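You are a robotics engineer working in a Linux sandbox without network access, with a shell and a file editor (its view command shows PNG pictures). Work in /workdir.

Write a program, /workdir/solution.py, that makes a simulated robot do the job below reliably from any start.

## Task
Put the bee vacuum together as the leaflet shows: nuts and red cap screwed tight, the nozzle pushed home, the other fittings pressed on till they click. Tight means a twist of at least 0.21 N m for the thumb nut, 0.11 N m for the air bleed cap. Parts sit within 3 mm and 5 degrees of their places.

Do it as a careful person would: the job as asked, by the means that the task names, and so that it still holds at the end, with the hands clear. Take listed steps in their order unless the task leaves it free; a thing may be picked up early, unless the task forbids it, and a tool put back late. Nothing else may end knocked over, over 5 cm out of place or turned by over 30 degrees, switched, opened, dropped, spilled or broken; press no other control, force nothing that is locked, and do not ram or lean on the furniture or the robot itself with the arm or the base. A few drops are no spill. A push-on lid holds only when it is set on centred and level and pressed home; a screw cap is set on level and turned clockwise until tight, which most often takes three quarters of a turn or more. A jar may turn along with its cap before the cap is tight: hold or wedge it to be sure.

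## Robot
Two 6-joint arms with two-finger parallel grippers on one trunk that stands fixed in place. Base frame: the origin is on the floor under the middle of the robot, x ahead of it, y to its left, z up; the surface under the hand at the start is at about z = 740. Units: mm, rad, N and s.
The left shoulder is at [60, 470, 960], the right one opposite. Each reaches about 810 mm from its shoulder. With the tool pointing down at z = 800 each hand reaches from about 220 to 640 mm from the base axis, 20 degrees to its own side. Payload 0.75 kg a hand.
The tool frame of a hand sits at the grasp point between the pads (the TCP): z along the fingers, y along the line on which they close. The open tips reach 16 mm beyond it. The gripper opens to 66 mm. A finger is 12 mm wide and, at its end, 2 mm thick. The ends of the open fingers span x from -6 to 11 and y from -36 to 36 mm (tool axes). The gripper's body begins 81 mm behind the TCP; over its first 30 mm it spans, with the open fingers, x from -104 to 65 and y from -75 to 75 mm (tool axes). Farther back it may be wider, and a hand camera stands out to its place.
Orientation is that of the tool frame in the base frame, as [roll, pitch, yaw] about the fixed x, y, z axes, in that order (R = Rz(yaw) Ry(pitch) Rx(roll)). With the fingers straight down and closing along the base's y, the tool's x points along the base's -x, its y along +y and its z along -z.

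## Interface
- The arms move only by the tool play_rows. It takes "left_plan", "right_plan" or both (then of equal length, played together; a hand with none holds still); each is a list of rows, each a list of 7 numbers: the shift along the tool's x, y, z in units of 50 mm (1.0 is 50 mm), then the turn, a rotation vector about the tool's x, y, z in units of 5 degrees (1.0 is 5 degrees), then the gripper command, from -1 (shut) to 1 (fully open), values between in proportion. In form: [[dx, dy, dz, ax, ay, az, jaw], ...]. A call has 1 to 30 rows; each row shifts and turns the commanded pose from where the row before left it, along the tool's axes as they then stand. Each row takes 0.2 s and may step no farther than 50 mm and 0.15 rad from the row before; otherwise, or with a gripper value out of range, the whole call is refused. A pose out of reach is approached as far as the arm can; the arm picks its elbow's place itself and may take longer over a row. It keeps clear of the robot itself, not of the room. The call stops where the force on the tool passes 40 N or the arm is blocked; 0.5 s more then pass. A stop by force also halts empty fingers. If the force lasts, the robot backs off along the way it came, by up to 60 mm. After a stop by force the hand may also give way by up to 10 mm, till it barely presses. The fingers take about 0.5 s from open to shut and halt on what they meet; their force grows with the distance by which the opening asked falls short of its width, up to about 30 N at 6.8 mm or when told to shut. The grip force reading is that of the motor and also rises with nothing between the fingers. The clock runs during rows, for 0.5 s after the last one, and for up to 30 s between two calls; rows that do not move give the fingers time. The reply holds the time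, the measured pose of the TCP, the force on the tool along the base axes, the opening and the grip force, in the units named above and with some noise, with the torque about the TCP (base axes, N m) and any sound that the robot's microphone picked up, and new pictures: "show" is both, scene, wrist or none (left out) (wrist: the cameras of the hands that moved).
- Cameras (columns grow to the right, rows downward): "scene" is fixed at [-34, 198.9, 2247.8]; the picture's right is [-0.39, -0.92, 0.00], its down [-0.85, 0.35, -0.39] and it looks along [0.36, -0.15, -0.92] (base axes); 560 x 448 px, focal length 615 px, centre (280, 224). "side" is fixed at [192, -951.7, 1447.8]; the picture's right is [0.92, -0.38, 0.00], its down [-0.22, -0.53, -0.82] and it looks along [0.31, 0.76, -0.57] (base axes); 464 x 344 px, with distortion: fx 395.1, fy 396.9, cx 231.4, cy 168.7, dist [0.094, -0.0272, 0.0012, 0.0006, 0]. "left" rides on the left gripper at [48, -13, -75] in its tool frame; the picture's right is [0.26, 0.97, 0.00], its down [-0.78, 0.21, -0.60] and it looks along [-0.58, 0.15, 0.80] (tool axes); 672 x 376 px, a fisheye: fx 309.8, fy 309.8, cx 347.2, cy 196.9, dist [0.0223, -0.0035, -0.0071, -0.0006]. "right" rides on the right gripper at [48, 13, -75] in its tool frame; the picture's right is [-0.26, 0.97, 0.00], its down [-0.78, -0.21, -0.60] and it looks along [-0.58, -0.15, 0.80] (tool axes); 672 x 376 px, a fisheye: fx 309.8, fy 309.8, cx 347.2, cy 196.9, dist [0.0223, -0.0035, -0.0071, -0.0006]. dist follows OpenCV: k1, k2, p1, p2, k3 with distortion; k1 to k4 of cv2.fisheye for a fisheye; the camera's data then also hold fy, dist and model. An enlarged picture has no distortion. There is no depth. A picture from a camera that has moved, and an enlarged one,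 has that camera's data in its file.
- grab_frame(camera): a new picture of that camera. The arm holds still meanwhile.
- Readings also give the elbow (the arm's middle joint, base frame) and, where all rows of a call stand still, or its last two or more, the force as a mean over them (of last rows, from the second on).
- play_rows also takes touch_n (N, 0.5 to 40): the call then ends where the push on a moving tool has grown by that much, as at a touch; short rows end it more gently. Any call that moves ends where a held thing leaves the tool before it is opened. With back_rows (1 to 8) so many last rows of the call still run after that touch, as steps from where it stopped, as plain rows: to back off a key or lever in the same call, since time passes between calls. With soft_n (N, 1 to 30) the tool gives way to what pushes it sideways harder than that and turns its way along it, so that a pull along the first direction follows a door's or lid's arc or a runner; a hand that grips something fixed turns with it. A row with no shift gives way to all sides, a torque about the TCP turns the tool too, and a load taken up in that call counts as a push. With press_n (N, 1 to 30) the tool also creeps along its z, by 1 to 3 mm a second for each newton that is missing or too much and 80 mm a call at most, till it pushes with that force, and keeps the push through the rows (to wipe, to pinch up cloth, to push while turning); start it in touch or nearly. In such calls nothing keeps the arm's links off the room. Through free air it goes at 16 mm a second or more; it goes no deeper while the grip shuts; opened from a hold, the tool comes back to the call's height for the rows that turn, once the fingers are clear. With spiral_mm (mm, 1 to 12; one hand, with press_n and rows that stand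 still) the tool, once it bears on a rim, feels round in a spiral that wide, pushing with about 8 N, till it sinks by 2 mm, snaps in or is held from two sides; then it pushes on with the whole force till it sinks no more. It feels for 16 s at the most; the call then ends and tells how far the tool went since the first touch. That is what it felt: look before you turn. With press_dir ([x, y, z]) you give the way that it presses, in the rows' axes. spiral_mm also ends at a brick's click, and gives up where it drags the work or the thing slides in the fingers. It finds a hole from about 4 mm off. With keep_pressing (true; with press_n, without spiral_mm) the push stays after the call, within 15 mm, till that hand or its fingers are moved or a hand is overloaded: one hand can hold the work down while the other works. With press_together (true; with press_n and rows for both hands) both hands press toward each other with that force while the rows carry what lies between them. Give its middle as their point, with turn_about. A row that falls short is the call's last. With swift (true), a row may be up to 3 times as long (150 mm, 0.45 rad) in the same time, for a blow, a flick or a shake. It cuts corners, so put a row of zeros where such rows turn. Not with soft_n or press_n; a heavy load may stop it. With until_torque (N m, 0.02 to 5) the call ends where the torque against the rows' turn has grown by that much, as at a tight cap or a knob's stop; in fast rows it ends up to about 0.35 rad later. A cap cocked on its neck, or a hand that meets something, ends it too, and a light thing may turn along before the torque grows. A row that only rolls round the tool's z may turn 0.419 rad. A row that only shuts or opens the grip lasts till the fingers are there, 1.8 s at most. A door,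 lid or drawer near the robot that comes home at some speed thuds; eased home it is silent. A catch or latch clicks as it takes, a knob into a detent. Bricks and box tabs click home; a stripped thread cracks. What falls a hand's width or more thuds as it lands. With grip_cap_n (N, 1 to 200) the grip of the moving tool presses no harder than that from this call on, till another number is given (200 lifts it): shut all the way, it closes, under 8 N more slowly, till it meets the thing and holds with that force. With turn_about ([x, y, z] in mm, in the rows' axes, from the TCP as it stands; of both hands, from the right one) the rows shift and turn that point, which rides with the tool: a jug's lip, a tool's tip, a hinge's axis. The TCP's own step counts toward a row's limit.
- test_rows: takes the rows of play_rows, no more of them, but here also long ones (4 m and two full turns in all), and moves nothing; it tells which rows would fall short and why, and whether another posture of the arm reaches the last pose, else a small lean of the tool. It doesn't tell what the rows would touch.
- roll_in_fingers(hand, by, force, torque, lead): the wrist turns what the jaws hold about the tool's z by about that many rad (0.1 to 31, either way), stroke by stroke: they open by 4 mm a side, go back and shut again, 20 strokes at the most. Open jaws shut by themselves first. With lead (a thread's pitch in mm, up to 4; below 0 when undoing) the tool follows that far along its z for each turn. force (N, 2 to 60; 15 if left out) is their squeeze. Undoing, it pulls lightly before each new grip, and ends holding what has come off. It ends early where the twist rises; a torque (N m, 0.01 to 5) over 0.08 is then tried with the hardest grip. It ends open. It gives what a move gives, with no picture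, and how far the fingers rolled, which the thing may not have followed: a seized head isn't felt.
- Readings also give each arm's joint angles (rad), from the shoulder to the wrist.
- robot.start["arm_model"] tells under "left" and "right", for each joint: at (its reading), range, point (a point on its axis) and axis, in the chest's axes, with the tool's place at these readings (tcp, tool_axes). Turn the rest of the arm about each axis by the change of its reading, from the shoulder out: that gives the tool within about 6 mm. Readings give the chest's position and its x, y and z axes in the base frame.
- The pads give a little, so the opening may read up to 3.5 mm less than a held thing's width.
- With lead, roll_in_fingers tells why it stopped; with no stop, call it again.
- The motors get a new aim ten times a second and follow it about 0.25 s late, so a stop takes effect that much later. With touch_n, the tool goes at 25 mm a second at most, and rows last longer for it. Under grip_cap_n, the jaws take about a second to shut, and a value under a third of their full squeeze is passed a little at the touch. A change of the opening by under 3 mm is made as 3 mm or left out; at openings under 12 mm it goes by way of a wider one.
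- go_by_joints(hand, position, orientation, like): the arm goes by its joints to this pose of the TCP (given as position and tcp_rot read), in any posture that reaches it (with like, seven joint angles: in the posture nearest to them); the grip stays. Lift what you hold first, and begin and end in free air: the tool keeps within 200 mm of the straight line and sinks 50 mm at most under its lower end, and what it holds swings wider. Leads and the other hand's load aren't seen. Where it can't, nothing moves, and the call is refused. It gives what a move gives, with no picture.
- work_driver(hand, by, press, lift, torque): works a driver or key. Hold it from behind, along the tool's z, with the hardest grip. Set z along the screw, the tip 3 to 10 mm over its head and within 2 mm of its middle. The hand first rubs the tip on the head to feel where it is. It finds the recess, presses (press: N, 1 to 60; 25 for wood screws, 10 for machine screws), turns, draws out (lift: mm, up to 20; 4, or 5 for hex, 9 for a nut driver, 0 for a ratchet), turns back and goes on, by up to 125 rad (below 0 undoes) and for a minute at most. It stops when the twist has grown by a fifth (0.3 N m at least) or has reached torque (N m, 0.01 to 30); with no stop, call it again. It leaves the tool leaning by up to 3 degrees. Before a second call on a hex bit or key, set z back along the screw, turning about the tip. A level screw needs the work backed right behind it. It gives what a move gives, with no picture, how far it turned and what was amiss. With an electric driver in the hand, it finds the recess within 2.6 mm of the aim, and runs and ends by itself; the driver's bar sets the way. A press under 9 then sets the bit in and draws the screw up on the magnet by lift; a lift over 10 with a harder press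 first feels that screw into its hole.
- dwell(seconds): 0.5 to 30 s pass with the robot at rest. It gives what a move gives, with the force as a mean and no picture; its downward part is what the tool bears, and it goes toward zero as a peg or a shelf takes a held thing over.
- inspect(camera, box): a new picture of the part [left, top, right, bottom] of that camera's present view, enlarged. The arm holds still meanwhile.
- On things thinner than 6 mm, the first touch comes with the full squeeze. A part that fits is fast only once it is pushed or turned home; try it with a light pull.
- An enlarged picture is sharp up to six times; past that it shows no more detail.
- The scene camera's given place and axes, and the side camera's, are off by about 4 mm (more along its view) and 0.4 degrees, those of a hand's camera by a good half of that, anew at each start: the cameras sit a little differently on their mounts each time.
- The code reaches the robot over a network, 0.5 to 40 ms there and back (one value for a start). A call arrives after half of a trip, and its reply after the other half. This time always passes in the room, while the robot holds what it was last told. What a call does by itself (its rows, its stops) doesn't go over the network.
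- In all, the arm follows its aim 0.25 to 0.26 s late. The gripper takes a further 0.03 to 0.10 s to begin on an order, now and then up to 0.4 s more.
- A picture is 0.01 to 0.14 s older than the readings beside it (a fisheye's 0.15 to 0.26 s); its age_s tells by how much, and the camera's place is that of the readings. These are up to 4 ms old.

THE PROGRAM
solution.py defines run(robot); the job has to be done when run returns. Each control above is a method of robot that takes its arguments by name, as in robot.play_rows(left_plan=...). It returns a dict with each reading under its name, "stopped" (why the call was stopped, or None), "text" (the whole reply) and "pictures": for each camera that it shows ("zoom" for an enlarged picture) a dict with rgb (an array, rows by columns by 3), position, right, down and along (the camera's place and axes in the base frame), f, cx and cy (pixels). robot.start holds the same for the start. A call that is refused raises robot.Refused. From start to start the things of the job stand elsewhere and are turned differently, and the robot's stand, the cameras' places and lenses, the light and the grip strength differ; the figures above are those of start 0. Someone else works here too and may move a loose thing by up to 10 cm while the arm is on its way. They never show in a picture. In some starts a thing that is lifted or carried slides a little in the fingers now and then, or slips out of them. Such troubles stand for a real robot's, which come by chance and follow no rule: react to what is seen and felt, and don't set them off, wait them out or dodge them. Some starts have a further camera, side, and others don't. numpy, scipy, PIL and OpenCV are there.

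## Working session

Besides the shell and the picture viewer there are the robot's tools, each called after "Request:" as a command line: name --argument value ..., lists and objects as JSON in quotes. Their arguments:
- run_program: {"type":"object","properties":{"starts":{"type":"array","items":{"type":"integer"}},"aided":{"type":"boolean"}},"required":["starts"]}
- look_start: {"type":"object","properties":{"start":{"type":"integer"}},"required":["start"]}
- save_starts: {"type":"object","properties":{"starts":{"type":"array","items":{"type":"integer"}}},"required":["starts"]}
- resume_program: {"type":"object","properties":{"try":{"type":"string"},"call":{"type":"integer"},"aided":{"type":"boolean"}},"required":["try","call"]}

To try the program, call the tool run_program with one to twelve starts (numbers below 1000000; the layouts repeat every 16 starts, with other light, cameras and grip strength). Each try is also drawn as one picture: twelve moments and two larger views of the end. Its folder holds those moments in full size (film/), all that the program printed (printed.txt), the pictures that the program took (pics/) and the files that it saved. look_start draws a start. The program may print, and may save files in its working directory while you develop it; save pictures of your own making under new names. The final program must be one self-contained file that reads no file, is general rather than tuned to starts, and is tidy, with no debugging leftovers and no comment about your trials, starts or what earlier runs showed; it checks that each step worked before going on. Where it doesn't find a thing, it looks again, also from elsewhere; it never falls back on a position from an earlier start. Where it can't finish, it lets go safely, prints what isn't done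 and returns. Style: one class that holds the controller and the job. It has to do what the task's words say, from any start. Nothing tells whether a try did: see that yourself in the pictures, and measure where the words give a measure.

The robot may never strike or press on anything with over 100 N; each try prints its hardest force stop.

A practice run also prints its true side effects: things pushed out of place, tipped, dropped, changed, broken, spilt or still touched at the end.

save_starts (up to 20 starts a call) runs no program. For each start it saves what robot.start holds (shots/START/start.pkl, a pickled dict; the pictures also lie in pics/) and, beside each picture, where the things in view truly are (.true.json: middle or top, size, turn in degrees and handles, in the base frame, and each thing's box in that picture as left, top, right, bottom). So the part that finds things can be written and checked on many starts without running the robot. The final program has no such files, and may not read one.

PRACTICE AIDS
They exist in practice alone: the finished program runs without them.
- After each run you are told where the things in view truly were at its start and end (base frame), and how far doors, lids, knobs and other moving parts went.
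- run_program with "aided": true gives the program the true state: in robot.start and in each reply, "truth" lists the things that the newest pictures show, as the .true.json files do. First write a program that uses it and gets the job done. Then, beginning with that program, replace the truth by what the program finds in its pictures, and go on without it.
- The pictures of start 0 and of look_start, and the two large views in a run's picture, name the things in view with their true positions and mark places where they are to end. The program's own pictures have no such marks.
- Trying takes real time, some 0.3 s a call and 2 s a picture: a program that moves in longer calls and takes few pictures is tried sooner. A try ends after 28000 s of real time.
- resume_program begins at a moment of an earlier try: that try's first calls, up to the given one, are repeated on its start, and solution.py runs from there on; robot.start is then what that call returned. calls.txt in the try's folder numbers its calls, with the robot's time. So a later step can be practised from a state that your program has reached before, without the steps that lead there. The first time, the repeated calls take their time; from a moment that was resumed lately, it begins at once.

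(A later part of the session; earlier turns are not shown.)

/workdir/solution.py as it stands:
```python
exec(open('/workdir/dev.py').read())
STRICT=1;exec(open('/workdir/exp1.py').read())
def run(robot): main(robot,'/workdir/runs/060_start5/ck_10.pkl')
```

View /tmp/a.jpg

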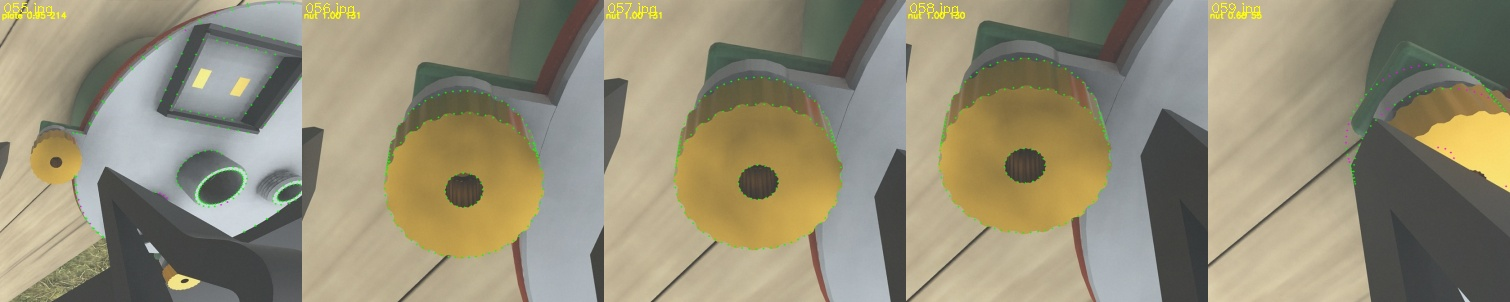

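```bash
cd /workdir && wc -l src/*.py && cat mk.sh && cat dev.py
```

```text
   153 src/a_geometry.py
   177 src/b_models.py
   183 src/c_vision.py
   107 src/d_space.py
    93 src/e_parts.py
   159 src/e_survey.py
   401 src/f_control.py
   341 src/g_handling.py
    97 src/h_screwing.py
   274 src/i_job.py
  1985 total
# mk.sh final | dev "extra python" "main args"
cd /workdir
if [ "$1" = final ]; then cat src/*.py | python -c "
import sys,re
s=sys.stdin.read()
s=s.replace('    def trace(self, *details):\n        pass\n\n','');s=re.sub(r' *self\.trace\(.*\)\n','',s);print(s,end='')" > solution.py
else printf "exec(open('/workdir/dev.py').read())\n$2\ndef run(robot): main(robot,$3)\n" > solution.py; fi
"""development wrapper: logging, overlays, checkpoints"""
import glob,pickle,time,os,sys,traceback,json
SRC=''.join(open(f).read() for f in sorted(glob.glob('/workdir/src/*.py')))
exec(compile(SRC,'/workdir/job.py','exec'))
np.set_printoptions(precision=2,suppress=True,linewidth=200)
NAMES={'vacuum can':'can','mesh catch cage':'cage','seal ring':'ring','vacuum top plate':'plate','fan filter':'filter','suction nozzle':'nozzle','catch cage top':'cage top','thumb nut':'nut','air bleed cap':'cap','fan motor':'motor','exhaust muffler':'muffler','battery pack':'battery','inlet elbow':'elbow'}
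CENTRE={'can':(0,13.5,68),'plate':(0,13.5,13.2),'cage':(0,0,50),'cage top':(0,0,11),'ring':(0,0,4),'nut':(0,0,8),'cap':(0,0,8),'filter':(0,0,9),'motor':(0,0,37.5),'battery':(0,0,25),'muffler':(0,0,13),'nozzle':(0,0,45),'elbow':(0,-28.5,34.5)}
def true_pose(t):
    k=NAMES[t['name']];R=rot(z=t['yaw']*DEG)
    if k=='elbow': R=R@(rot(x=t['tilt']*DEG) if t['tilt']<50 else rot(y=t['tilt']*DEG))
    if k=='nozzle': R=rot(y=-np.pi/2)
    return pose(R,t['centre'])@pose(None,-np.array(CENTRE[k]))
class Proxy:
    def __init__(s,robot): s.r=robot;s.n=0;s.start=robot.start;s.Refused=robot.Refused;s.truth={};s.note(robot.start)
    def note(s,r):
        if r.get('truth'):
            seen={}
            for t in r['truth']:
                if t['name'] in NAMES: seen.setdefault(NAMES[t['name']],[]).append(t)
            s.truth.update(seen);s.fresh=seen
    def __getattr__(s,name):
        f=getattr(s.r,name)
        def g(**k):
            r=f(**k);s.n+=1;s.note(r)
            extra=[l for l in r['text'].split('\n') if not l.startswith(('clock','left_','right_','chest','left joints','right joints','truth','picture','saved')) and l.strip()] if name not in('inspect','grab_frame') else []
            if extra and (VERBOSE or r.get('stopped') or 'heard' in r['text'] or 'reach' in r['text']): print(f'  [{s.n} {name}]',' | '.join(extra)[:400])
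            return r
        return g
_best_fit=best_fit;FITS=[]
def best_fit(view,shape,T,doubt,blockers=()):
    r=_best_fit(view,shape,T,doubt,blockers);name=next((n for n,s in SHAPES.items() if s is shape),'other')
    if not hasattr(view,'id'): view.id=len(FITS);FITS.append(0);view.fits={}
    view.fits[name]=(shape,r,blockers);im=view.rgb.copy()
    for i,(n,(sh,rr,bl)) in enumerate(view.fits.items()):
        P,u,nn=visible_edges(view,sh,rr.T,bl)
        if len(u):
            ro=sh.rough*view.f/norm(apply(rr.T,P.mean(0))-view.camera[:3,3]);d,w=nearest_edges(view,u,nn,3+1.5*ro)
            for p,dd,ww in zip(u,d,w): cv2.circle(im,(int(p[0]*16),int(p[1]*16)),22,(0,255,0) if abs(dd)<1.3+1.3*ro and ww>0 else (255,0,255),-1,cv2.LINE_AA,4)
        cv2.putText(im,'%s %.2f %d'%(n,rr.share,rr.count),(4,40+18*i),0,.6,(255,255,0),2)
    os.makedirs('ov',exist_ok=True);cv2.imwrite('ov/%03d.jpg'%view.id,im[...,::-1]);r.id=view.id
    if VERBOSE: print('    fit ov%03d %s %.2f n%d'%(view.id,name,r.share,r.count),r.T[:3,3].round(1),'lean %.1f'%(lean_of(r.T)/DEG))
    return r
VERBOSE=0;LOG=None;STRICT=0
class Dev(BeeVacuumJob):
    base=0;done=0;stop_after=99
    def steps(s):
        def wrap_(k,name,f):
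            def g():
                print(f'# {k} {name}: call {s.base+s.robot.n} clock {s.reading["clock"]:.0f} cpu {time.process_time():.0f} ov{len(FITS)}',flush=True)
                f();s.done=k+1
                if s.robot.truth and k<2: s.compare('can','plate','nut',fresh=True)
                elif s.robot.truth and name.split()[0] not in('checking',): s.rel(*[kd for kd in PARTS if kd==name or (kd in('nut','cap') and kd in name.split())])
                s.save('%02d'%s.done)
            return g
        return [(name,wrap_(k,name,f)) for k,(name,f) in enumerate(super().steps())][s.done:s.stop_after+1]
    def attempt(s,step):
        def g():
            try: step()
            except (RuntimeError,s.robot.Refused) as e:
                tb=traceback.extract_tb(e.__traceback__);print(f'!! call {s.base+s.robot.n} ov{len(FITS)}','>'.join(f.name for f in tb[2:]),e,flush=True)
                if STRICT: s.snap('fail');raise SystemError
                raise
        return super().attempt(g)
    def shift(s,th,plan):
        print(' shift',th.kind,plan.hand,'to',plan.end[:2,3].round());super().shift(th,plan)
    def insert(s,h,*a):
        r=super().insert(h,*a);print('   inserted, short %.1f'%r,'clicks',s.clicks);return r
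    def held_truth(s,h,tag=''):
        th=s.arms[h].held;s.robot.grab_frame(camera=h);t=s.robot.truth[th.kind][0];T=s.tool(h)@inv(s.arms[h].grasp)
        print('   held',tag,'true',t['centre'],t['yaw'],t['tilt'],'mine',apply(T,CENTRE[th.kind]).round(1),'%.1f %.1f'%(yaw_of(T)/DEG,lean_of(T)/DEG))
    def compare(s,*kinds,fresh=False):
        if fresh: s.robot.grab_frame(camera='scene')
        for th in s.things:
            if (kinds and th.kind not in kinds) or th.kind not in s.robot.truth: continue
            c=apply(th.T,CENTRE[th.kind]);t=min(s.robot.truth[th.kind],key=lambda t:norm(c-t['centre']))
            print('   truth',th.kind,t['centre'],'yaw',t['yaw'],'tilt',t['tilt'],'mine-true',c-t['centre'],'' if PARTS[th.kind].round else 'dyaw %.1f'%(wrap(yaw_of(th.T)-t['yaw']*DEG)/DEG))
    def trace(s,*a):
        if not VERBOSE: return
        if isinstance(a[0],str) and len(a)==1: print('     q5 %.2f twist'%s.angles(a[0])[5],s.twist(a[0]));return
        if len(a)==1: print('   trace',a[0][:3,3],'lean %.1f'%(lean_of(a[0])/DEG));return
        h,T,depth,push,felt=a
        if VERBOSE: print('     press d %.1f push %.0f felt %.1f side'%(depth,push,felt),(s.tool(h)[:2,3]-T[:2,3]).round(1),s.force(h)[:2].round(0))
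    def settle(s,h,T,*a,**k):
        n=s.robot.n;s.settling=T;r=super().settle(h,T,*a,**k);s.settling=None
        if VERBOSE: print('    settle',s.robot.n-n,'left %.2f'%r)
        return r
    def take(s,h,th,g):
        print(' take',th.kind,h,'at',th.T[:2,3],'tilt %.0f'%(np.arccos(-(th.T@g)[2,2])/DEG),'clock',s.reading['clock']);super().take(h,th,g)
        print('   width',s.width(h),'grasp off',gap(g,s.arms[h].grasp)*[1,1,1,1/DEG,1/DEG,1/DEG])
    def measure(s,h,th,base):
        r=super().measure(h,th,base);print('   measured',th.kind,None if r is None else (r[:3,3].round(2),'lean %.1f'%(lean_of(r)/DEG)));return r
    def rel(s,*kinds):
        s.robot.grab_frame(camera='scene');C=true_pose(s.robot.truth['can'][0])
        if not kinds: print('   TRUE can',C[:3,3].round(1),'yaw %.0f'%(yaw_of(C)/DEG))
        for k in kinds:
            for t in s.robot.truth[k]:
                r=inv(C)@true_pose({**t,'tilt':t['tilt'] if k=='elbow' else 0})
                if norm(r[:2,3])<200: print('   TRUE on can',k,r[:3,3].round(1),'tilt',t['tilt'],'yaw %.0f'%(yaw_of(r)/DEG))
    settling=None
    def follow(s,h,path,*a,**k):
        if s.settling is None or VERBOSE<2: return super().follow(h,path,*a,**k)
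        q0=s.angles(h);g0=s.arms[h].goal.copy();l0=s.arms[h].lag.copy();want=joints(h,s.settling)-q0;super().follow(h,path,*a,**k)
        print('      want',want/DEG,'cmd',(s.arms[h].goal-g0)/DEG,'got',(s.angles(h)-q0)/DEG,'miss',(s.settling[:3,3]-s.tool(h)[:3,3]).round(1),'lag',l0[:3].round(1))
    def play_rows(s,h,rows,**k):
        super().play_rows(h,rows,**k)
        if LOG is not None: LOG.append((h,joints(h,s.arms[h].aim),joints(h,s.read(h)),s.force(h),np.array(s.reading[h+'_wrist_torque'])))
    def haul(s,h,path):
        super().haul(h,path);print('   haul',h,'left',gap(s.tool(h),forward(h,path[-1]))*[1,1,1,1/DEG,1/DEG,1/DEG],'clock',s.reading['clock'])
    def observe(s,h,P,pitch=10,turns=range(-90,91,15),dists=(220,260,300,340)):
        o=OTHER[h];pts=np.r_[HAND_BODY,[p for b in(0,25,50) for p in finger_corners(66,b)]];O=apply(s.tool(o),pts);best=[]
        for dist in dists:
            for turn in turns:
                az=np.arctan2(*(P-shoulder(h))[1::-1])+turn*DEG;R=down(az,(90-36-pitch)*DEG);cam=s.arms[h].mount
                d=R@cam[:3,2];T=pose(R,P-dist*d-R@cam[:3,3]);gapo=np.linalg.norm(apply(T,pts)[:,None]-O,axis=2).min()
                if hand_room(h,T,66,s.obstacles())>15 and gapo>70: best.append((dist+abs(turn)/3,dist,turn,gapo,T))
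        _,dist,turn,g,T=min(best,key=lambda b:b[0]);print('observe',dist,turn,g);s.arms[h].opening=66
        s.travel(h,T@at(z=-60));s.glide(h,T)
    def shot(s,h,P,tag,r=25):
        v=s.look(h,P+r*np.r_[np.eye(3),-np.eye(3)],0);os.makedirs('ov',exist_ok=True);cv2.imwrite(f'ov/o_{tag}.jpg',v.rgb[...,::-1]);return v
    def snap(s,tag,P=None,r=130,cams=('side','scene')):
        P=s.thing('can').T[:3,3]+[0,0,130] if P is None else P
        for cam in cams:
            c=s.robot.start['pictures'].get(cam)
            if c is None: continue
            d=P-c['position'];z=d@c['along'];u=c['cx']+c['f']*(d@c['right'])/z;v=c['cy']+c['f']*(d@c['down'])/z;k=c['f']*r/z;H,W=c['rgb'].shape[:2]
            p=s.robot.inspect(camera=cam,box=[int(max(0,u-k)),int(max(0,v-k)),int(min(W,u+k)),int(min(H,v+k))])['pictures']['zoom'];os.makedirs('ov',exist_ok=True);cv2.imwrite(f'ov/s_{tag}_{cam}.jpg',p['rgb'][...,::-1])
    def save(s,tag):
        n=s.base+s.robot.n;pass
        d={k:v for k,v in s.__dict__.items() if k not in('robot','reading')};d['reading']={k:v for k,v in s.reading.items() if k not in('pictures','truth')}
        pickle.dump((d,n,{k:v for k,v in s.robot.start.items() if k in('pictures','arm_model')},s.robot.truth),open(f'ck_{tag}.pkl','wb'))
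    @classmethod
    def load(cls,robot,path):
        d,n,start,truth=pickle.load(open(path,'rb'));s=cls.__new__(cls);s.__dict__.update(d);s.base=n;s.robot=robot
        robot.start={**robot.start,**start};robot.truth={**truth,**robot.truth};return s

def main(robot,ck=None,stop_after=99):
    r=Proxy(robot);s=Dev.load(r,ck) if ck else Dev(r);s.stop_after=stop_after
    try: s.assemble()
    except SystemError: pass
    print('end: call',s.base+r.n,'clock',s.reading['clock'],'cpu %.0f'%time.process_time())
```

```bash
cd /workdir && cat src/f_control.py src/h_screwing.py
```

```text
class BeeVacuumJob:
    """The controller of both arms and the steps of the leaflet."""

    def __init__(self, robot):
        self.robot = robot
        self.reading = robot.start
        self.parts = [Record(kind=kind, T=None, seat=ORIGIN, built=kind == 'can', fast=False, lost=True, sought=False)
                      for kind in (*COLOURS, 'nut', 'nut', 'board')]
        self.table = None
        self.clicks = 0
        self.popped = False
        self.scene_shift = np.zeros(3)
        self.arms = {}
        for hand in HANDS:
            mount = inv(self.read(hand)) @ camera_pose(robot.start['pictures'][hand])
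            self.arms[hand] = Record(offset=np.zeros(6), bias=np.zeros(6), lag=np.zeros(6), aim=self.read(hand),
                                     goal=joints(hand, self.read(hand)), opening=66.0, held=None, grasp=None,
                                     source=None, given_mount=mount, mount=mount)

    @property
    def things(self):
        """The parts and fixtures that have been found."""
        return [thing for thing in self.parts if thing.T is not None]

    def thing(self, kind):
        return next(thing for thing in self.parts if thing.kind == kind)

    # ------------------------------------------------------------ moving

    def call(self, control, **arguments):
        """Calls one of the robot's controls and notes what was heard meanwhile."""
        reply = getattr(self.robot, control)(**arguments)
        for sound in re.findall(r'\b(snap|click|pop)\b', reply['text']):
            self.clicks, self.popped = self.clicks + (sound != 'pop'), sound == 'pop'
        return reply

    def read(self, hand):
        rotation = Rotation.from_euler('xyz', self.reading[hand + '_tcp_rot']).as_matrix()
        return pose(rotation, self.reading[hand + '_position'])

    def angles(self, hand):
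        return joints(hand, self.read(hand)) + self.arms[hand].offset

    def tool(self, hand):
        return forward(hand, self.angles(hand))

    def force(self, hand):
        return np.array(self.reading.get(hand + '_mean force', self.reading[hand + '_ft_force']), float)

    def width(self, hand):
        return self.reading[hand + '_width']

    def forget_aim(self, hand):
        """After a stop or a built-in skill the robot aims at the pose that it has."""
        arm = self.arms[hand]
        arm.aim, arm.goal = self.read(hand), joints(hand, self.read(hand))
        arm.lag, arm.bias = np.array([0, 1.0, 1.0, 0, 0, 0]), np.zeros(6)

    def anchor(self, hand):
        """Makes the robot aim at the pose that the arm has, when it is not known what it aims at."""
        reading = self.reading
        aim = self.read(hand)
        self.reading = self.call('go_by_joints', hand=hand, position=list(reading[hand + '_position']),
                                 orientation=list(reading[hand + '_tcp_rot']), like=list(reading[hand + '_joint angles']))
        self.forget_aim(hand)
        self.arms[hand].aim = aim

    def follow(self, hand, path, push=None):
        """Runs through true joint angles, a row each, aiming ahead by the joints' sag and play and by what a push takes."""
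        arm, aims = self.arms[hand], []
        for q in path:
            goal = np.clip(q - arm.offset, JOINT_LOW, JOINT_HIGH)
            middle, half = play(hand, goal)
            extra = np.zeros(6) if push is None else GIVE * (levers(hand, q) @ push)
            arm.lag = np.clip(arm.lag + (6 * (goal - arm.goal) + 2 * extra) / half, -1, 1)
            arm.goal = goal
            aims.append(np.clip(goal + middle + half * arm.lag + arm.bias + extra, JOINT_LOW, JOINT_HIGH))
        while aims:
            aims = in_rows(hand, joints(hand, arm.aim), aims)
            rows = []
            for q in aims[:30]:
                way, arm.aim = gap(arm.aim, forward(hand, q)), forward(hand, q)
                rows.append([*(way[:3] / 50), *(way[3:] / (5 * DEG)), arm.opening / 33 - 1])
            self.play_rows(hand, rows)
            if self.reading['stopped']:
                raise RuntimeError(f"the {hand} arm was stopped: {self.reading['stopped']}")
            short = re.search(r'out of reach.*?row (\d+)', self.reading['text'])
            aims = aims[int(short[1]) if short else 30:]
            if short:
                goal = arm.goal
                self.anchor(hand)
                arm.goal = goal

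    def play_rows(self, hand, rows, **options):
        arm = self.arms[hand]
        self.reading = self.call('play_rows', **{hand + '_plan': np.array(rows, float).tolist()}, **options)
        if arm.held:
            arm.held.T = self.tool(hand) @ inv(arm.grasp)
        if self.reading['stopped']:
            self.forget_aim(hand)

    def goal(self, hand):
        return forward(hand, self.arms[hand].goal + self.arms[hand].offset)

    def straight(self, hand, A, B, pace):
        way = gap(A, B)
        return [joints(hand, between(A, B, share)) for share in eased(max(norm(way[:3]), 250 * norm(way[3:])), pace)]

    def glide(self, hand, T, pace=25):
        """Moves the tool along a straight line, by pace mm a row."""
        path = self.straight(hand, self.goal(hand), T, pace)
        self.follow(hand, path + path[-1:] * 3)

    def settle(self, hand, T, within=0.6, along=1.2, point=(3, 0, 10), axes=np.eye(3)):
        """Corrects the aim in free air until a point of the tool is where pose T has it; returns what is left.

        The limits hold across and along the last of the axes. The wrist joints stick and slip,
        so the last millimetres are left to the waist, the elbow and the shoulder."""
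        arm = self.arms[hand]
        for attempt in range(11):
            q, tool = self.angles(hand), self.tool(hand)
            miss, askew = (apply(T, point) - apply(tool, point)) @ axes, norm(gap(tool, T)[3:])
            slack = 1 + 0.08 * attempt
            if attempt == 10 or (norm(miss[:2]) < within * slack and abs(miss[2]) < along * slack and askew < 1.2 * DEG):
                break
            change = joints(hand, T) - q
            if norm(miss) < 4 and askew < 0.9 * DEG:
                used = [0, 1, 2] if abs(miss[2]) > 0.8 * along else [0, 2]
                weights = np.array([1, 1, 0.15])
                change = np.zeros(6)
                change[used] = np.linalg.lstsq((levers(hand, q)[used] @ axes * weights).T, miss * weights, rcond=None)[0]
                change[abs(change) < 0.04 * DEG] = 0
            self.follow(hand, [arm.goal + arm.offset + change])
        wanted = joints(hand, T) - arm.offset
        arm.bias, arm.goal = np.clip(arm.bias + arm.goal - wanted, -2.5 * DEG, 2.5 * DEG), wanted
        return norm(miss[:2])

    def press(self, hand, T, force, direction=(0, 0, -1), entry=100.0, keep=False):
        """Goes along a line towards pose T and on until it pushes with this force, or a click is heard.

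        It stays gentle until it is nearer to T than entry. Returns how far it is short of T."""
        direction, push, aside = np.array(direction, float), 0.0, np.zeros(3)
        rest, clicks = -self.force(hand) @ direction, self.clicks
        depth = (apply(self.tool(hand), PINCH[:3, 3]) - apply(T, PINCH[:3, 3])) @ direction
        for _ in range(40):
            lead = 2.0 if push else max(2.0, -0.3 * depth)
            try:
                self.follow(hand, [joints(hand, pose(None, aside + direction * (depth + lead)) @ T)] * 2, direction * push)
            except RuntimeError:
                if 'force' not in self.reading['stopped']:
                    raise
                return (apply(T, PINCH[:3, 3]) - apply(self.tool(hand), PINCH[:3, 3])) @ direction
            miss = apply(T, PINCH[:3, 3]) - apply(self.tool(hand), PINCH[:3, 3])
            before, depth = depth, -miss @ direction
            felt = -self.force(hand) @ direction - rest
            self.trace(hand, T, depth, push, felt)
            limit = force if -depth < entry - 2.5 else min(force, GENTLE)
            if depth > 7 or self.clicks > clicks or (depth - before < 0.7 and (felt > limit or push > 1.5 * limit)):
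                break
            if depth - before < 0.7:
                push += np.clip(0.8 * (limit - felt), 2, 8)
            elif not push:
                aside += 0.6 * (miss + depth * direction)
        if not keep:
            self.follow(hand, [joints(hand, pose(None, aside + direction * depth) @ T)] * 2)
        return -depth

    def haul(self, hand, path):
        """Drags a load along a path, pulling harder where the arm stays behind, and slackens at the end."""
        ahead = np.zeros(6)
        pieces = [path[first:first + 6] for first in range(0, len(path), 6)] + [path[-1:]] * 4
        for piece in pieces:
            self.follow(hand, [q + ahead for q in piece + piece[-1:]])
            behind = piece[-1] - self.angles(hand)
            ahead = np.clip(ahead + 0.8 * behind * (1, 0.5, 1, 0.5, 0.5, 1), -7 * DEG, 7 * DEG)
            way = gap(self.tool(hand), forward(hand, path[-1]))
            if norm(way[:3]) < 4 and norm(way[3:]) < 2 * DEG:
                break
        self.follow(hand, [self.angles(hand)] * 3)

    def lean(self, hand, way):
        """Aims a little beside the pose in which the hand is held fast."""
        arm = self.arms[hand]
        arm.goal, arm.lag = joints(hand, self.read(hand)), np.zeros(6)
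        self.follow(hand, [joints(hand, pose(None, way) @ self.tool(hand))])

    def roll(self, hand, angle, pace=0.4, **options):
        """Turns the wrist's last joint alone, by pace rad a row. Tells whether it was stopped."""
        arm, count = self.arms[hand], int(abs(angle) / pace) + 1
        rows = [[0.0] * 5 + [turn / (5 * DEG), arm.opening / 33 - 1] for turn in [angle / count] * count + [0.0] * 2]
        arm.aim, arm.goal = arm.aim @ at(yaw=angle), arm.goal + (0, 0, 0, 0, 0, angle)
        self.play_rows(hand, rows, **options)
        return bool(self.reading['stopped'])

    def trace(self, *details):
        pass

    def grip(self, hand, opening, **options):
        """Opens or shuts the fingers; the arm keeps its aim."""
        self.arms[hand].opening = opening
        self.play_rows(hand, [[0.0] * 6 + [opening / 33 - 1]] * 3, **options)

    def obstacles(self, *without):
        held = [arm.held for arm in self.arms.values()]
        return [(SHAPES[thing.kind], thing.T) for thing in self.things
                if not any(thing is other for other in (*held, *without))]

    def path_room(self, hand, path):
        arm, obstacles = self.arms[hand], self.obstacles()
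        points = np.r_[HAND_BODY, [p for back in (0, 25, 50) for p in finger_corners(arm.opening, back)]]
        if arm.held:
            points = np.r_[points, apply(inv(arm.grasp), SHAPES[arm.held.kind].points[::3])]
        swept = np.vstack([apply(forward(hand, np.clip(q, JOINT_LOW, JOINT_HIGH)), points) for q in path])
        return min(clearance(swept, obstacles).min(), swept[:, 2].min() - TABLE + 5)

    def travel(self, hand, T):
        """Goes up as far as is needed, across by the joints, and down to T."""
        start, routes = self.goal(hand), []
        for height in np.arange(min(max(start[2, 3], T[2, 3]), 1150), 1160, 20):
            up, down_ = climb(hand, start, height), climb(hand, T, height)[::-1]
            a, b = up[-1], down_[0]
            length = max(1.2 * norm(forward(hand, b)[:3, 3] - forward(hand, a)[:3, 3]), 300 * abs(b - a).max())
            across = [a + share * (b - a) for share in np.linspace(0, 1, 3 + int(length / 20))]
            route = up + [a + share * (b - a) for share in eased(length, 42)] + down_
            routes.append((min(self.path_room(hand, up[3:] + across + down_[:-3]), 22), -height, route))
            if routes[-1][0] == 22:
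                break
        path = max(routes, key=lambda route: route[:2])[2]
        self.follow(hand, path + path[-1:] * 3)

    def park(self, hand):
        """Takes the arm out of the other one's way and out of the scene camera's view of the table."""
        T = pose(down(1.2 * SIDE[hand]), (170, 740 * SIDE[hand], 1080))
        if norm(self.tool(hand)[:3, 3] - T[:3, 3]) > 40:
            self.travel(hand, T)

    def take_turn(self, hand):
        """Moves the other arm aside unless it is there already."""
        other = OTHER[hand]
        if self.tool(other)[1, 3] * SIDE[other] < 400:
            self.travel(other, pose(down(), (330, 480 * SIDE[other], 1020)))

    # ------------------------------------------------------------ looking

    def hand_picture(self, hand, box):
        picture = self.call('inspect', camera=hand, box=[int(v) for v in box])['pictures']['zoom']
        arm = self.arms[hand]
        read = joints(hand, camera_pose(picture) @ inv(arm.given_mount))
        view = make_view(picture, forward(hand, read + arm.offset) @ arm.mount)
        view.read, view.tool = read, forward(hand, read + arm.offset)
        view.fingers = (finger_model(self.width(hand)), view.tool)
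        return view

    def look(self, hand, points, margin=10):
        """An enlarged picture from the hand of the region that holds these points."""
        lens = self.robot.start['pictures'][hand]
        local = apply(inv(self.tool(hand) @ self.arms[hand].mount), points)
        aside = np.hypot(local[:, 0], local[:, 1]) + 1e-9
        uv = lens['f'] * np.minimum(np.arctan2(aside, local[:, 2]), 0.85)[:, None] * local[:, :2] / aside[:, None]
        uv += (lens['cx'], lens['cy'])
        pad = lens['f'] * margin / np.linalg.norm(local, axis=1).mean()
        middle, half = (uv.max(0) + uv.min(0)) / 2, np.maximum((uv.max(0) - uv.min(0)) / 2 + pad, 50)
        size = np.array(lens['rgb'].shape[1::-1])
        low, high = np.clip(middle - half, (110, 0), size - (170, 60)), np.clip(middle + half, (170, 60), size - (90, 0))
        return self.hand_picture(hand, [*low, *high])

    def blockers(self, view, thing):
        """What may stand between the hand's camera and a thing."""
        return [(SHAPES[other.kind], other.T) for other in self.things
                if other is not thing and norm(other.T[:3, 3] - thing.T[:3, 3]) < 260] + [view.fingers]

    def find_in(self, view, thing, within, yaw=0.0, doubt=(20, 20, 3, 0.01, 0.01, 0.2), heights=(-4, 0, 4)):
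        """Finds a thing within so many mm of where it is thought to be."""
        shape, blockers, T = SHAPES[thing.kind], self.blockers(view, thing), thing.T
        scale = norm(view.camera[:3, 3] - apply(T, (shape.low + shape.high) / 2)) / view.f
        pitch, turn = max(4 * scale, within / 14), 1.5 / norm(shape.high[:2])
        for reach, pitch, lifts, yaws in ((within, pitch, heights, span(yaw, pitch * turn)),
                                          (pitch + 1, pitch / 2.5, span(3, 1.5), span(min(yaw, pitch * turn), pitch * turn / 2))):
            T, _ = search(view, shape, T, around(T, reach, pitch, lifts, yaws), blockers, pitch / scale)
        return best_fit(view, shape, T, doubt, blockers)

    def points_of(self, thing):
        return apply(thing.T, SHAPES[thing.kind].points)

    def look_at(self, hand, thing, within=12, yaw=None, lean=0.008):
        """Looks at a thing that stands still and notes its pose, and as thing.seen how it appeared. Tells whether it was seen."""
        lying = lean_of(thing.T) > 0.2
        yaw = (0.0 if PARTS[thing.kind].round and not lying else within / 100) if yaw is None else yaw
        lean = 0.1 if thing.kind == 'elbow' and not thing.built else lean
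        doubt = (within / 2, within / 2, min(3, within / 2), lean, lean, max(yaw / 2, 0.01))
        thing.seen = thing.T
        view = self.look(hand, self.points_of(thing), within + 4)
        found = self.find_in(view, thing, within, yaw, doubt)
        if found.share < SURE_SHARE:
            wider = self.find_in(view, thing, within + 22, yaw and yaw + 0.25, np.add(doubt, (8, 8, 1, 0, 0, yaw and 0.1)))
            found = wider if wider.share > found.share + 0.05 else found
        if found.share < GOOD_SHARE or found.count < 25:
            return False
        self.move_thing(thing, found.T if lean > 0.05 else pose(self.turned_to(thing.T, found.T)[:3, :3], found.T[:3, 3]))
        thing.seen = found.T
        return True

    def turned_to(self, T, like):
        """Pose T, turned about the vertical so that it comes nearest to the pose like."""
        return pose(rot(z=yaw_of(pose(like[:3, :3] @ T[:3, :3].T))) @ T[:3, :3], T[:3, 3])

    def move_thing(self, thing, T):
        """Notes a new pose; what is built into the can goes along with it."""
        thing.T = T
        if thing.built and thing.kind in ('can', 'plate'):
            for other in self.things:
                if other.built:
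                    other.T = T @ inv(thing.seat) @ other.seat

    def build_in(self, thing, seat):
        thing.built, thing.seat, thing.T = True, seat, self.thing('can').T @ seat

    # ------------------------------------------------------------ calibration

    def find_mount(self, hand):
        """Learns from the open fingertips where the hand's camera truly sits."""
        arm = self.arms[hand]
        view = self.hand_picture(hand, [187, 36, 507, 356])
        shape, moves = view.fingers[0], span(9, 1)
        T, _ = search(view, shape, view.tool, view.tool @ shifts(moves, moves, moves))
        found = fit(view, shape, T, (5, 5, 5, 0.004, 0.004, 0.004), prior=view.tool)
        if found.share < GOOD_SHARE:
            return False
        arm.mount = inv(found.T) @ view.camera
        return True

    def viewpoint(self, hand, thing, turn, tilt, distance):
        """A pose from which the hand sees the whole thing, as near to the wished one as the arm can take."""
        target = apply(thing.T, (0, 0, SHAPES[thing.kind].high[2] * 0.7))
        azimuth = np.arctan2(*(target - shoulder(hand))[1::-1])
        for attempt in range(8):
            R = down(azimuth + turn * 0.85 ** attempt, tilt + 0.1 * attempt)
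            T = pose(R, target - R @ (48 - 0.35 * distance, 0, 0.94 * distance - 75))
            if T[2, 3] > TABLE + 90 and hand_room(hand, T, 66, self.obstacles()) > 35:
                return T
            distance += 12
        return None

    def calibrate(self):
        """Finds each joint's reading error from pictures of the large parts, taken in various postures."""
        marks = [self.thing(kind) for kind in ('can', 'plate', 'ring')]
        first, sightings = [mark.T for mark in marks], []
        for hand in HANDS:
            self.take_turn(hand)
            near = min(marks[1:], key=lambda mark: norm(mark.T[:3, 3] - shoulder(hand)))
            mounted, seen = False, 0
            for mark, turn, tilt in ((near, 0, 0), (near, 1.2, 0.15), (near, -1.2, 0.15), (marks[0], 0, 0.3),
                                     (marks[0], 0.7, 0.5), (marks[0], -0.7, 0.5), (near, 0.3, 0.6)):
                T = self.viewpoint(hand, mark, turn, tilt, 250)
                if T is None:
                    continue
                self.travel(hand, T)
                mounted = mounted or self.find_mount(hand)
                within = (60, 35, 25)[min(seen, 2)]
                view = self.look(hand, self.points_of(mark), within)
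                found = self.find_in(view, mark, within, 0 if mark.kind == 'ring' else 0.1,
                                     (30, 30, 30, 0.15, 0.15, 0.15), span(within / 2, 12))
                found = fit(view, SHAPES[mark.kind], found.T, (30, 30, 30, 0.15, 0.15, 0.15), [view.fingers])
                if mounted and found.share > GOOD_SHARE:
                    seen += 1
                    sightings.append(Record(hand=hand, read=view.read, seen=inv(view.camera) @ found.T,
                                            mark=[m.kind for m in marks].index(mark.kind), information=found.information))
                    self.solve_offsets(marks, first, sightings)
            if seen < 3:
                raise RuntimeError(f"the {hand} hand's camera could not be calibrated")
        self.scene_shift = np.mean([mark.T[:3, 3] - T[:3, 3] for mark, T in zip(marks, first)], axis=0)
        for thing in self.things:
            if not any(thing is mark for mark in marks):
                thing.T = pose(None, self.scene_shift) @ thing.T
        self.table += self.scene_shift[:2]

    def solve_offsets(self, marks, first, sightings):
        usual = np.tile([2, 0.4, 0.6, 4, 1.5, 3], 2) * DEG
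        floor = np.diag(np.array([0.4, 0.4, 0.6, 0.003, 0.003, 0.003]) ** 2)
        weights = [np.linalg.cholesky(np.linalg.inv(np.linalg.inv(s.information + 1e-3 * np.eye(6)) + floor)).T
                   for s in sightings]

        def misfit(x):
            result = [x[:12] / usual, x[12:] / np.tile([10, 10, 0.05], len(marks))]
            for s, weight in zip(sightings, weights):
                offset = x[:12].reshape(2, 6)[HANDS.index(s.hand)]
                dx, dy, yaw = x[12:].reshape(-1, 3)[s.mark]
                seen = forward(s.hand, s.read + offset) @ self.arms[s.hand].mount @ s.seen
                place = at(dx, dy) @ first[s.mark] @ at(yaw=yaw)
                result.append(weight @ gap(seen, self.turned_to(place, seen) if marks[s.mark].kind == 'ring' else place))
            return np.concatenate(result)

        x = least_squares(misfit, np.zeros(12 + 3 * len(marks)), x_scale='jac').x
        solution = least_squares(misfit, x, loss='cauchy', f_scale=2.5, x_scale='jac')
        for hand, offset in zip(HANDS, solution.x[:12].reshape(2, 6)):
            self.arms[hand].offset = offset
        for mark, T, (dx, dy, yaw) in zip(marks, first, solution.x[12:].reshape(-1, 3)):
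            mark.T = at(dx, dy) @ T @ at(yaw=yaw)
        return solution.fun

    # ------------------------------------------------------------ threads

    def twist(self, hand):
        """The torque with which the hand turns clockwise, seen from above."""
        return self.reading[hand + '_wrist_torque'][2]

    def wound_back(self, hand, T):
        """Tool pose T, rolled to where a stroke begins."""
        return T @ at(yaw=-STROKE / 2 - joints(hand, T)[5])

    def find_stud(self, hand, seat):
        """Looks past the held nut at its stud, which has play in the plate's hole. Returns the seat on that stud."""
        plate, shape = self.thing('plate'), SHAPES['stud']
        self.travel(hand, self.thing('can').T @ seat @ at(z=36) @ self.arms[hand].grasp @ at(-17))
        self.expect(hand, plate, 10)
        T = plate.seen @ inv(plate.seat) @ seat
        view = self.look(hand, apply(T, shape.points), 6)
        found = best_fit(view, shape, search(view, shape, T, around(T, 2, 0.2))[0], (1, 1, 0.15, 0.005, 0.005, 0.01))
        return seat @ at(*gap(T, found.T)[:2]) if found.share > GOOD_SHARE else seat

    def start_thread(self, hand, middle):
        """Sets the held part on its thread and turns it till it withstands a light pull."""
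        arm, can, plate = self.arms[hand], self.thing('can'), self.thing('plate')
        thing = arm.held
        entry = PARTS[thing.kind].entry
        for aside in FEELING_ROUND[:7]:
            seat = upright(inv(can.T) @ self.wound_back(hand, can.T @ middle @ arm.grasp) @ inv(arm.grasp))
            seat = at(*middle[:3, 3], yaw_of(seat))
            seat = (self.find_stud(hand, seat) if thing.kind == 'nut' else seat) @ at(*np.multiply(aside, 0.5))
            self.carry_to(hand, plate, seat, entry + 20)
            if norm(inv(arm.grasp)[:2, 3]) > 2.5 or arm.grasp[2, 2] > -np.cos(4 * DEG):
                raise RuntimeError(f'the {thing.kind} sits askew in the fingers')
            self.press(hand, self.line_up(hand, plate, seat, entry + 3) @ arm.grasp, 3, keep=True)
            self.roll(hand, STROKE, 0.2, until_torque=PARTS[thing.kind].tight)
            low = self.tool(hand)
            self.glide(hand, raised(low, 7), 3)
            self.check_hold(hand)
            self.look_at(hand, plate, 8, lean=0.05)
            place = inv(plate.seen @ inv(plate.seat) @ seat) @ thing.T
            self.trace(place)
            if place[2, 3] < entry + 2:
                self.glide(hand, low, 3)
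                arm.held = None
                self.build_in(thing, seat)
                self.grip(hand, PARTS[thing.kind].width + 16)
                return
            self.glide(hand, raised(low, 25), 10)
            self.roll(hand, -STROKE)
        raise RuntimeError(f'the {thing.kind} does not take on its thread')

    def reach_over(self, thing):
        """Brings open fingers round a part that is on its thread. Returns the hand."""
        spec, obstacles = PARTS[thing.kind], self.obstacles(thing)

        def around_it(hand, height):
            return self.wound_back(hand, pose(down(), apply(thing.T, (0, 0, spec.pinch + height))) @ at(z=-10))

        hand = max(HANDS, key=lambda hand: hand_room(hand, around_it(hand, 26), spec.width + 18, obstacles))
        self.take_turn(hand)
        self.arms[hand].opening = spec.width + 18
        self.travel(hand, around_it(hand, 26))
        self.expect(hand, self.thing('plate'), 10)
        self.look_at(hand, thing, 8)
        self.glide(hand, around_it(hand, 3), 10)
        return hand

    def stroke(self, hand, thing):
        """Takes a new grip on a part that is on its thread and turns it on. Tells whether it met a stop."""
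        spec = PARTS[thing.kind]
        self.roll(hand, -STROKE / 2 - self.angles(hand)[5])
        if not self.look_at(hand, thing, 6):
            raise RuntimeError(f'the {thing.kind} is not seen on its thread')
        T = self.wound_back(hand, pose(down(), apply(thing.T, (0, 0, spec.pinch))) @ at(z=-10))
        self.follow(hand, [joints(hand, T)] * 2)
        self.settle(hand, T, 0.9, 1.5, (0, 0, 10))
        self.grip(hand, 0)
        if abs(self.width(hand) - spec.width + 1.5) > 3:
            raise RuntimeError(f'the fingers shut to {self.width(hand)} mm on the {thing.kind}')
        astray = (thing.T - SITE @ thing.seat)[:2, 3]  # turning makes the can creep the way that the arm leans
        self.lean(hand, np.r_[-astray * min(0.2, 3 / norm(astray)), -0.8])
        return self.roll(hand, STROKE, 0.25, until_torque=spec.tight)

    def tighten(self, hand, thing):
        """Turns a part on until the wrist feels well over the twist that counts as tight."""
        spec = PARTS[thing.kind]
        for _ in range(12):
            if self.stroke(hand, thing):
                while self.twist(hand) < 1.5 * spec.tight + WRIST_FRICTION and self.angles(hand)[5] < 2.85:
                    self.roll(hand, 0.1, 0.05)
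                    self.trace(hand)
            twist = self.twist(hand)
            self.roll(hand, -min(max(twist, 0), 0.5))
            self.grip(hand, spec.width + 16)
            if twist >= 1.5 * spec.tight + WRIST_FRICTION:
                return
        raise RuntimeError(f'the {thing.kind} does not get tight')
```

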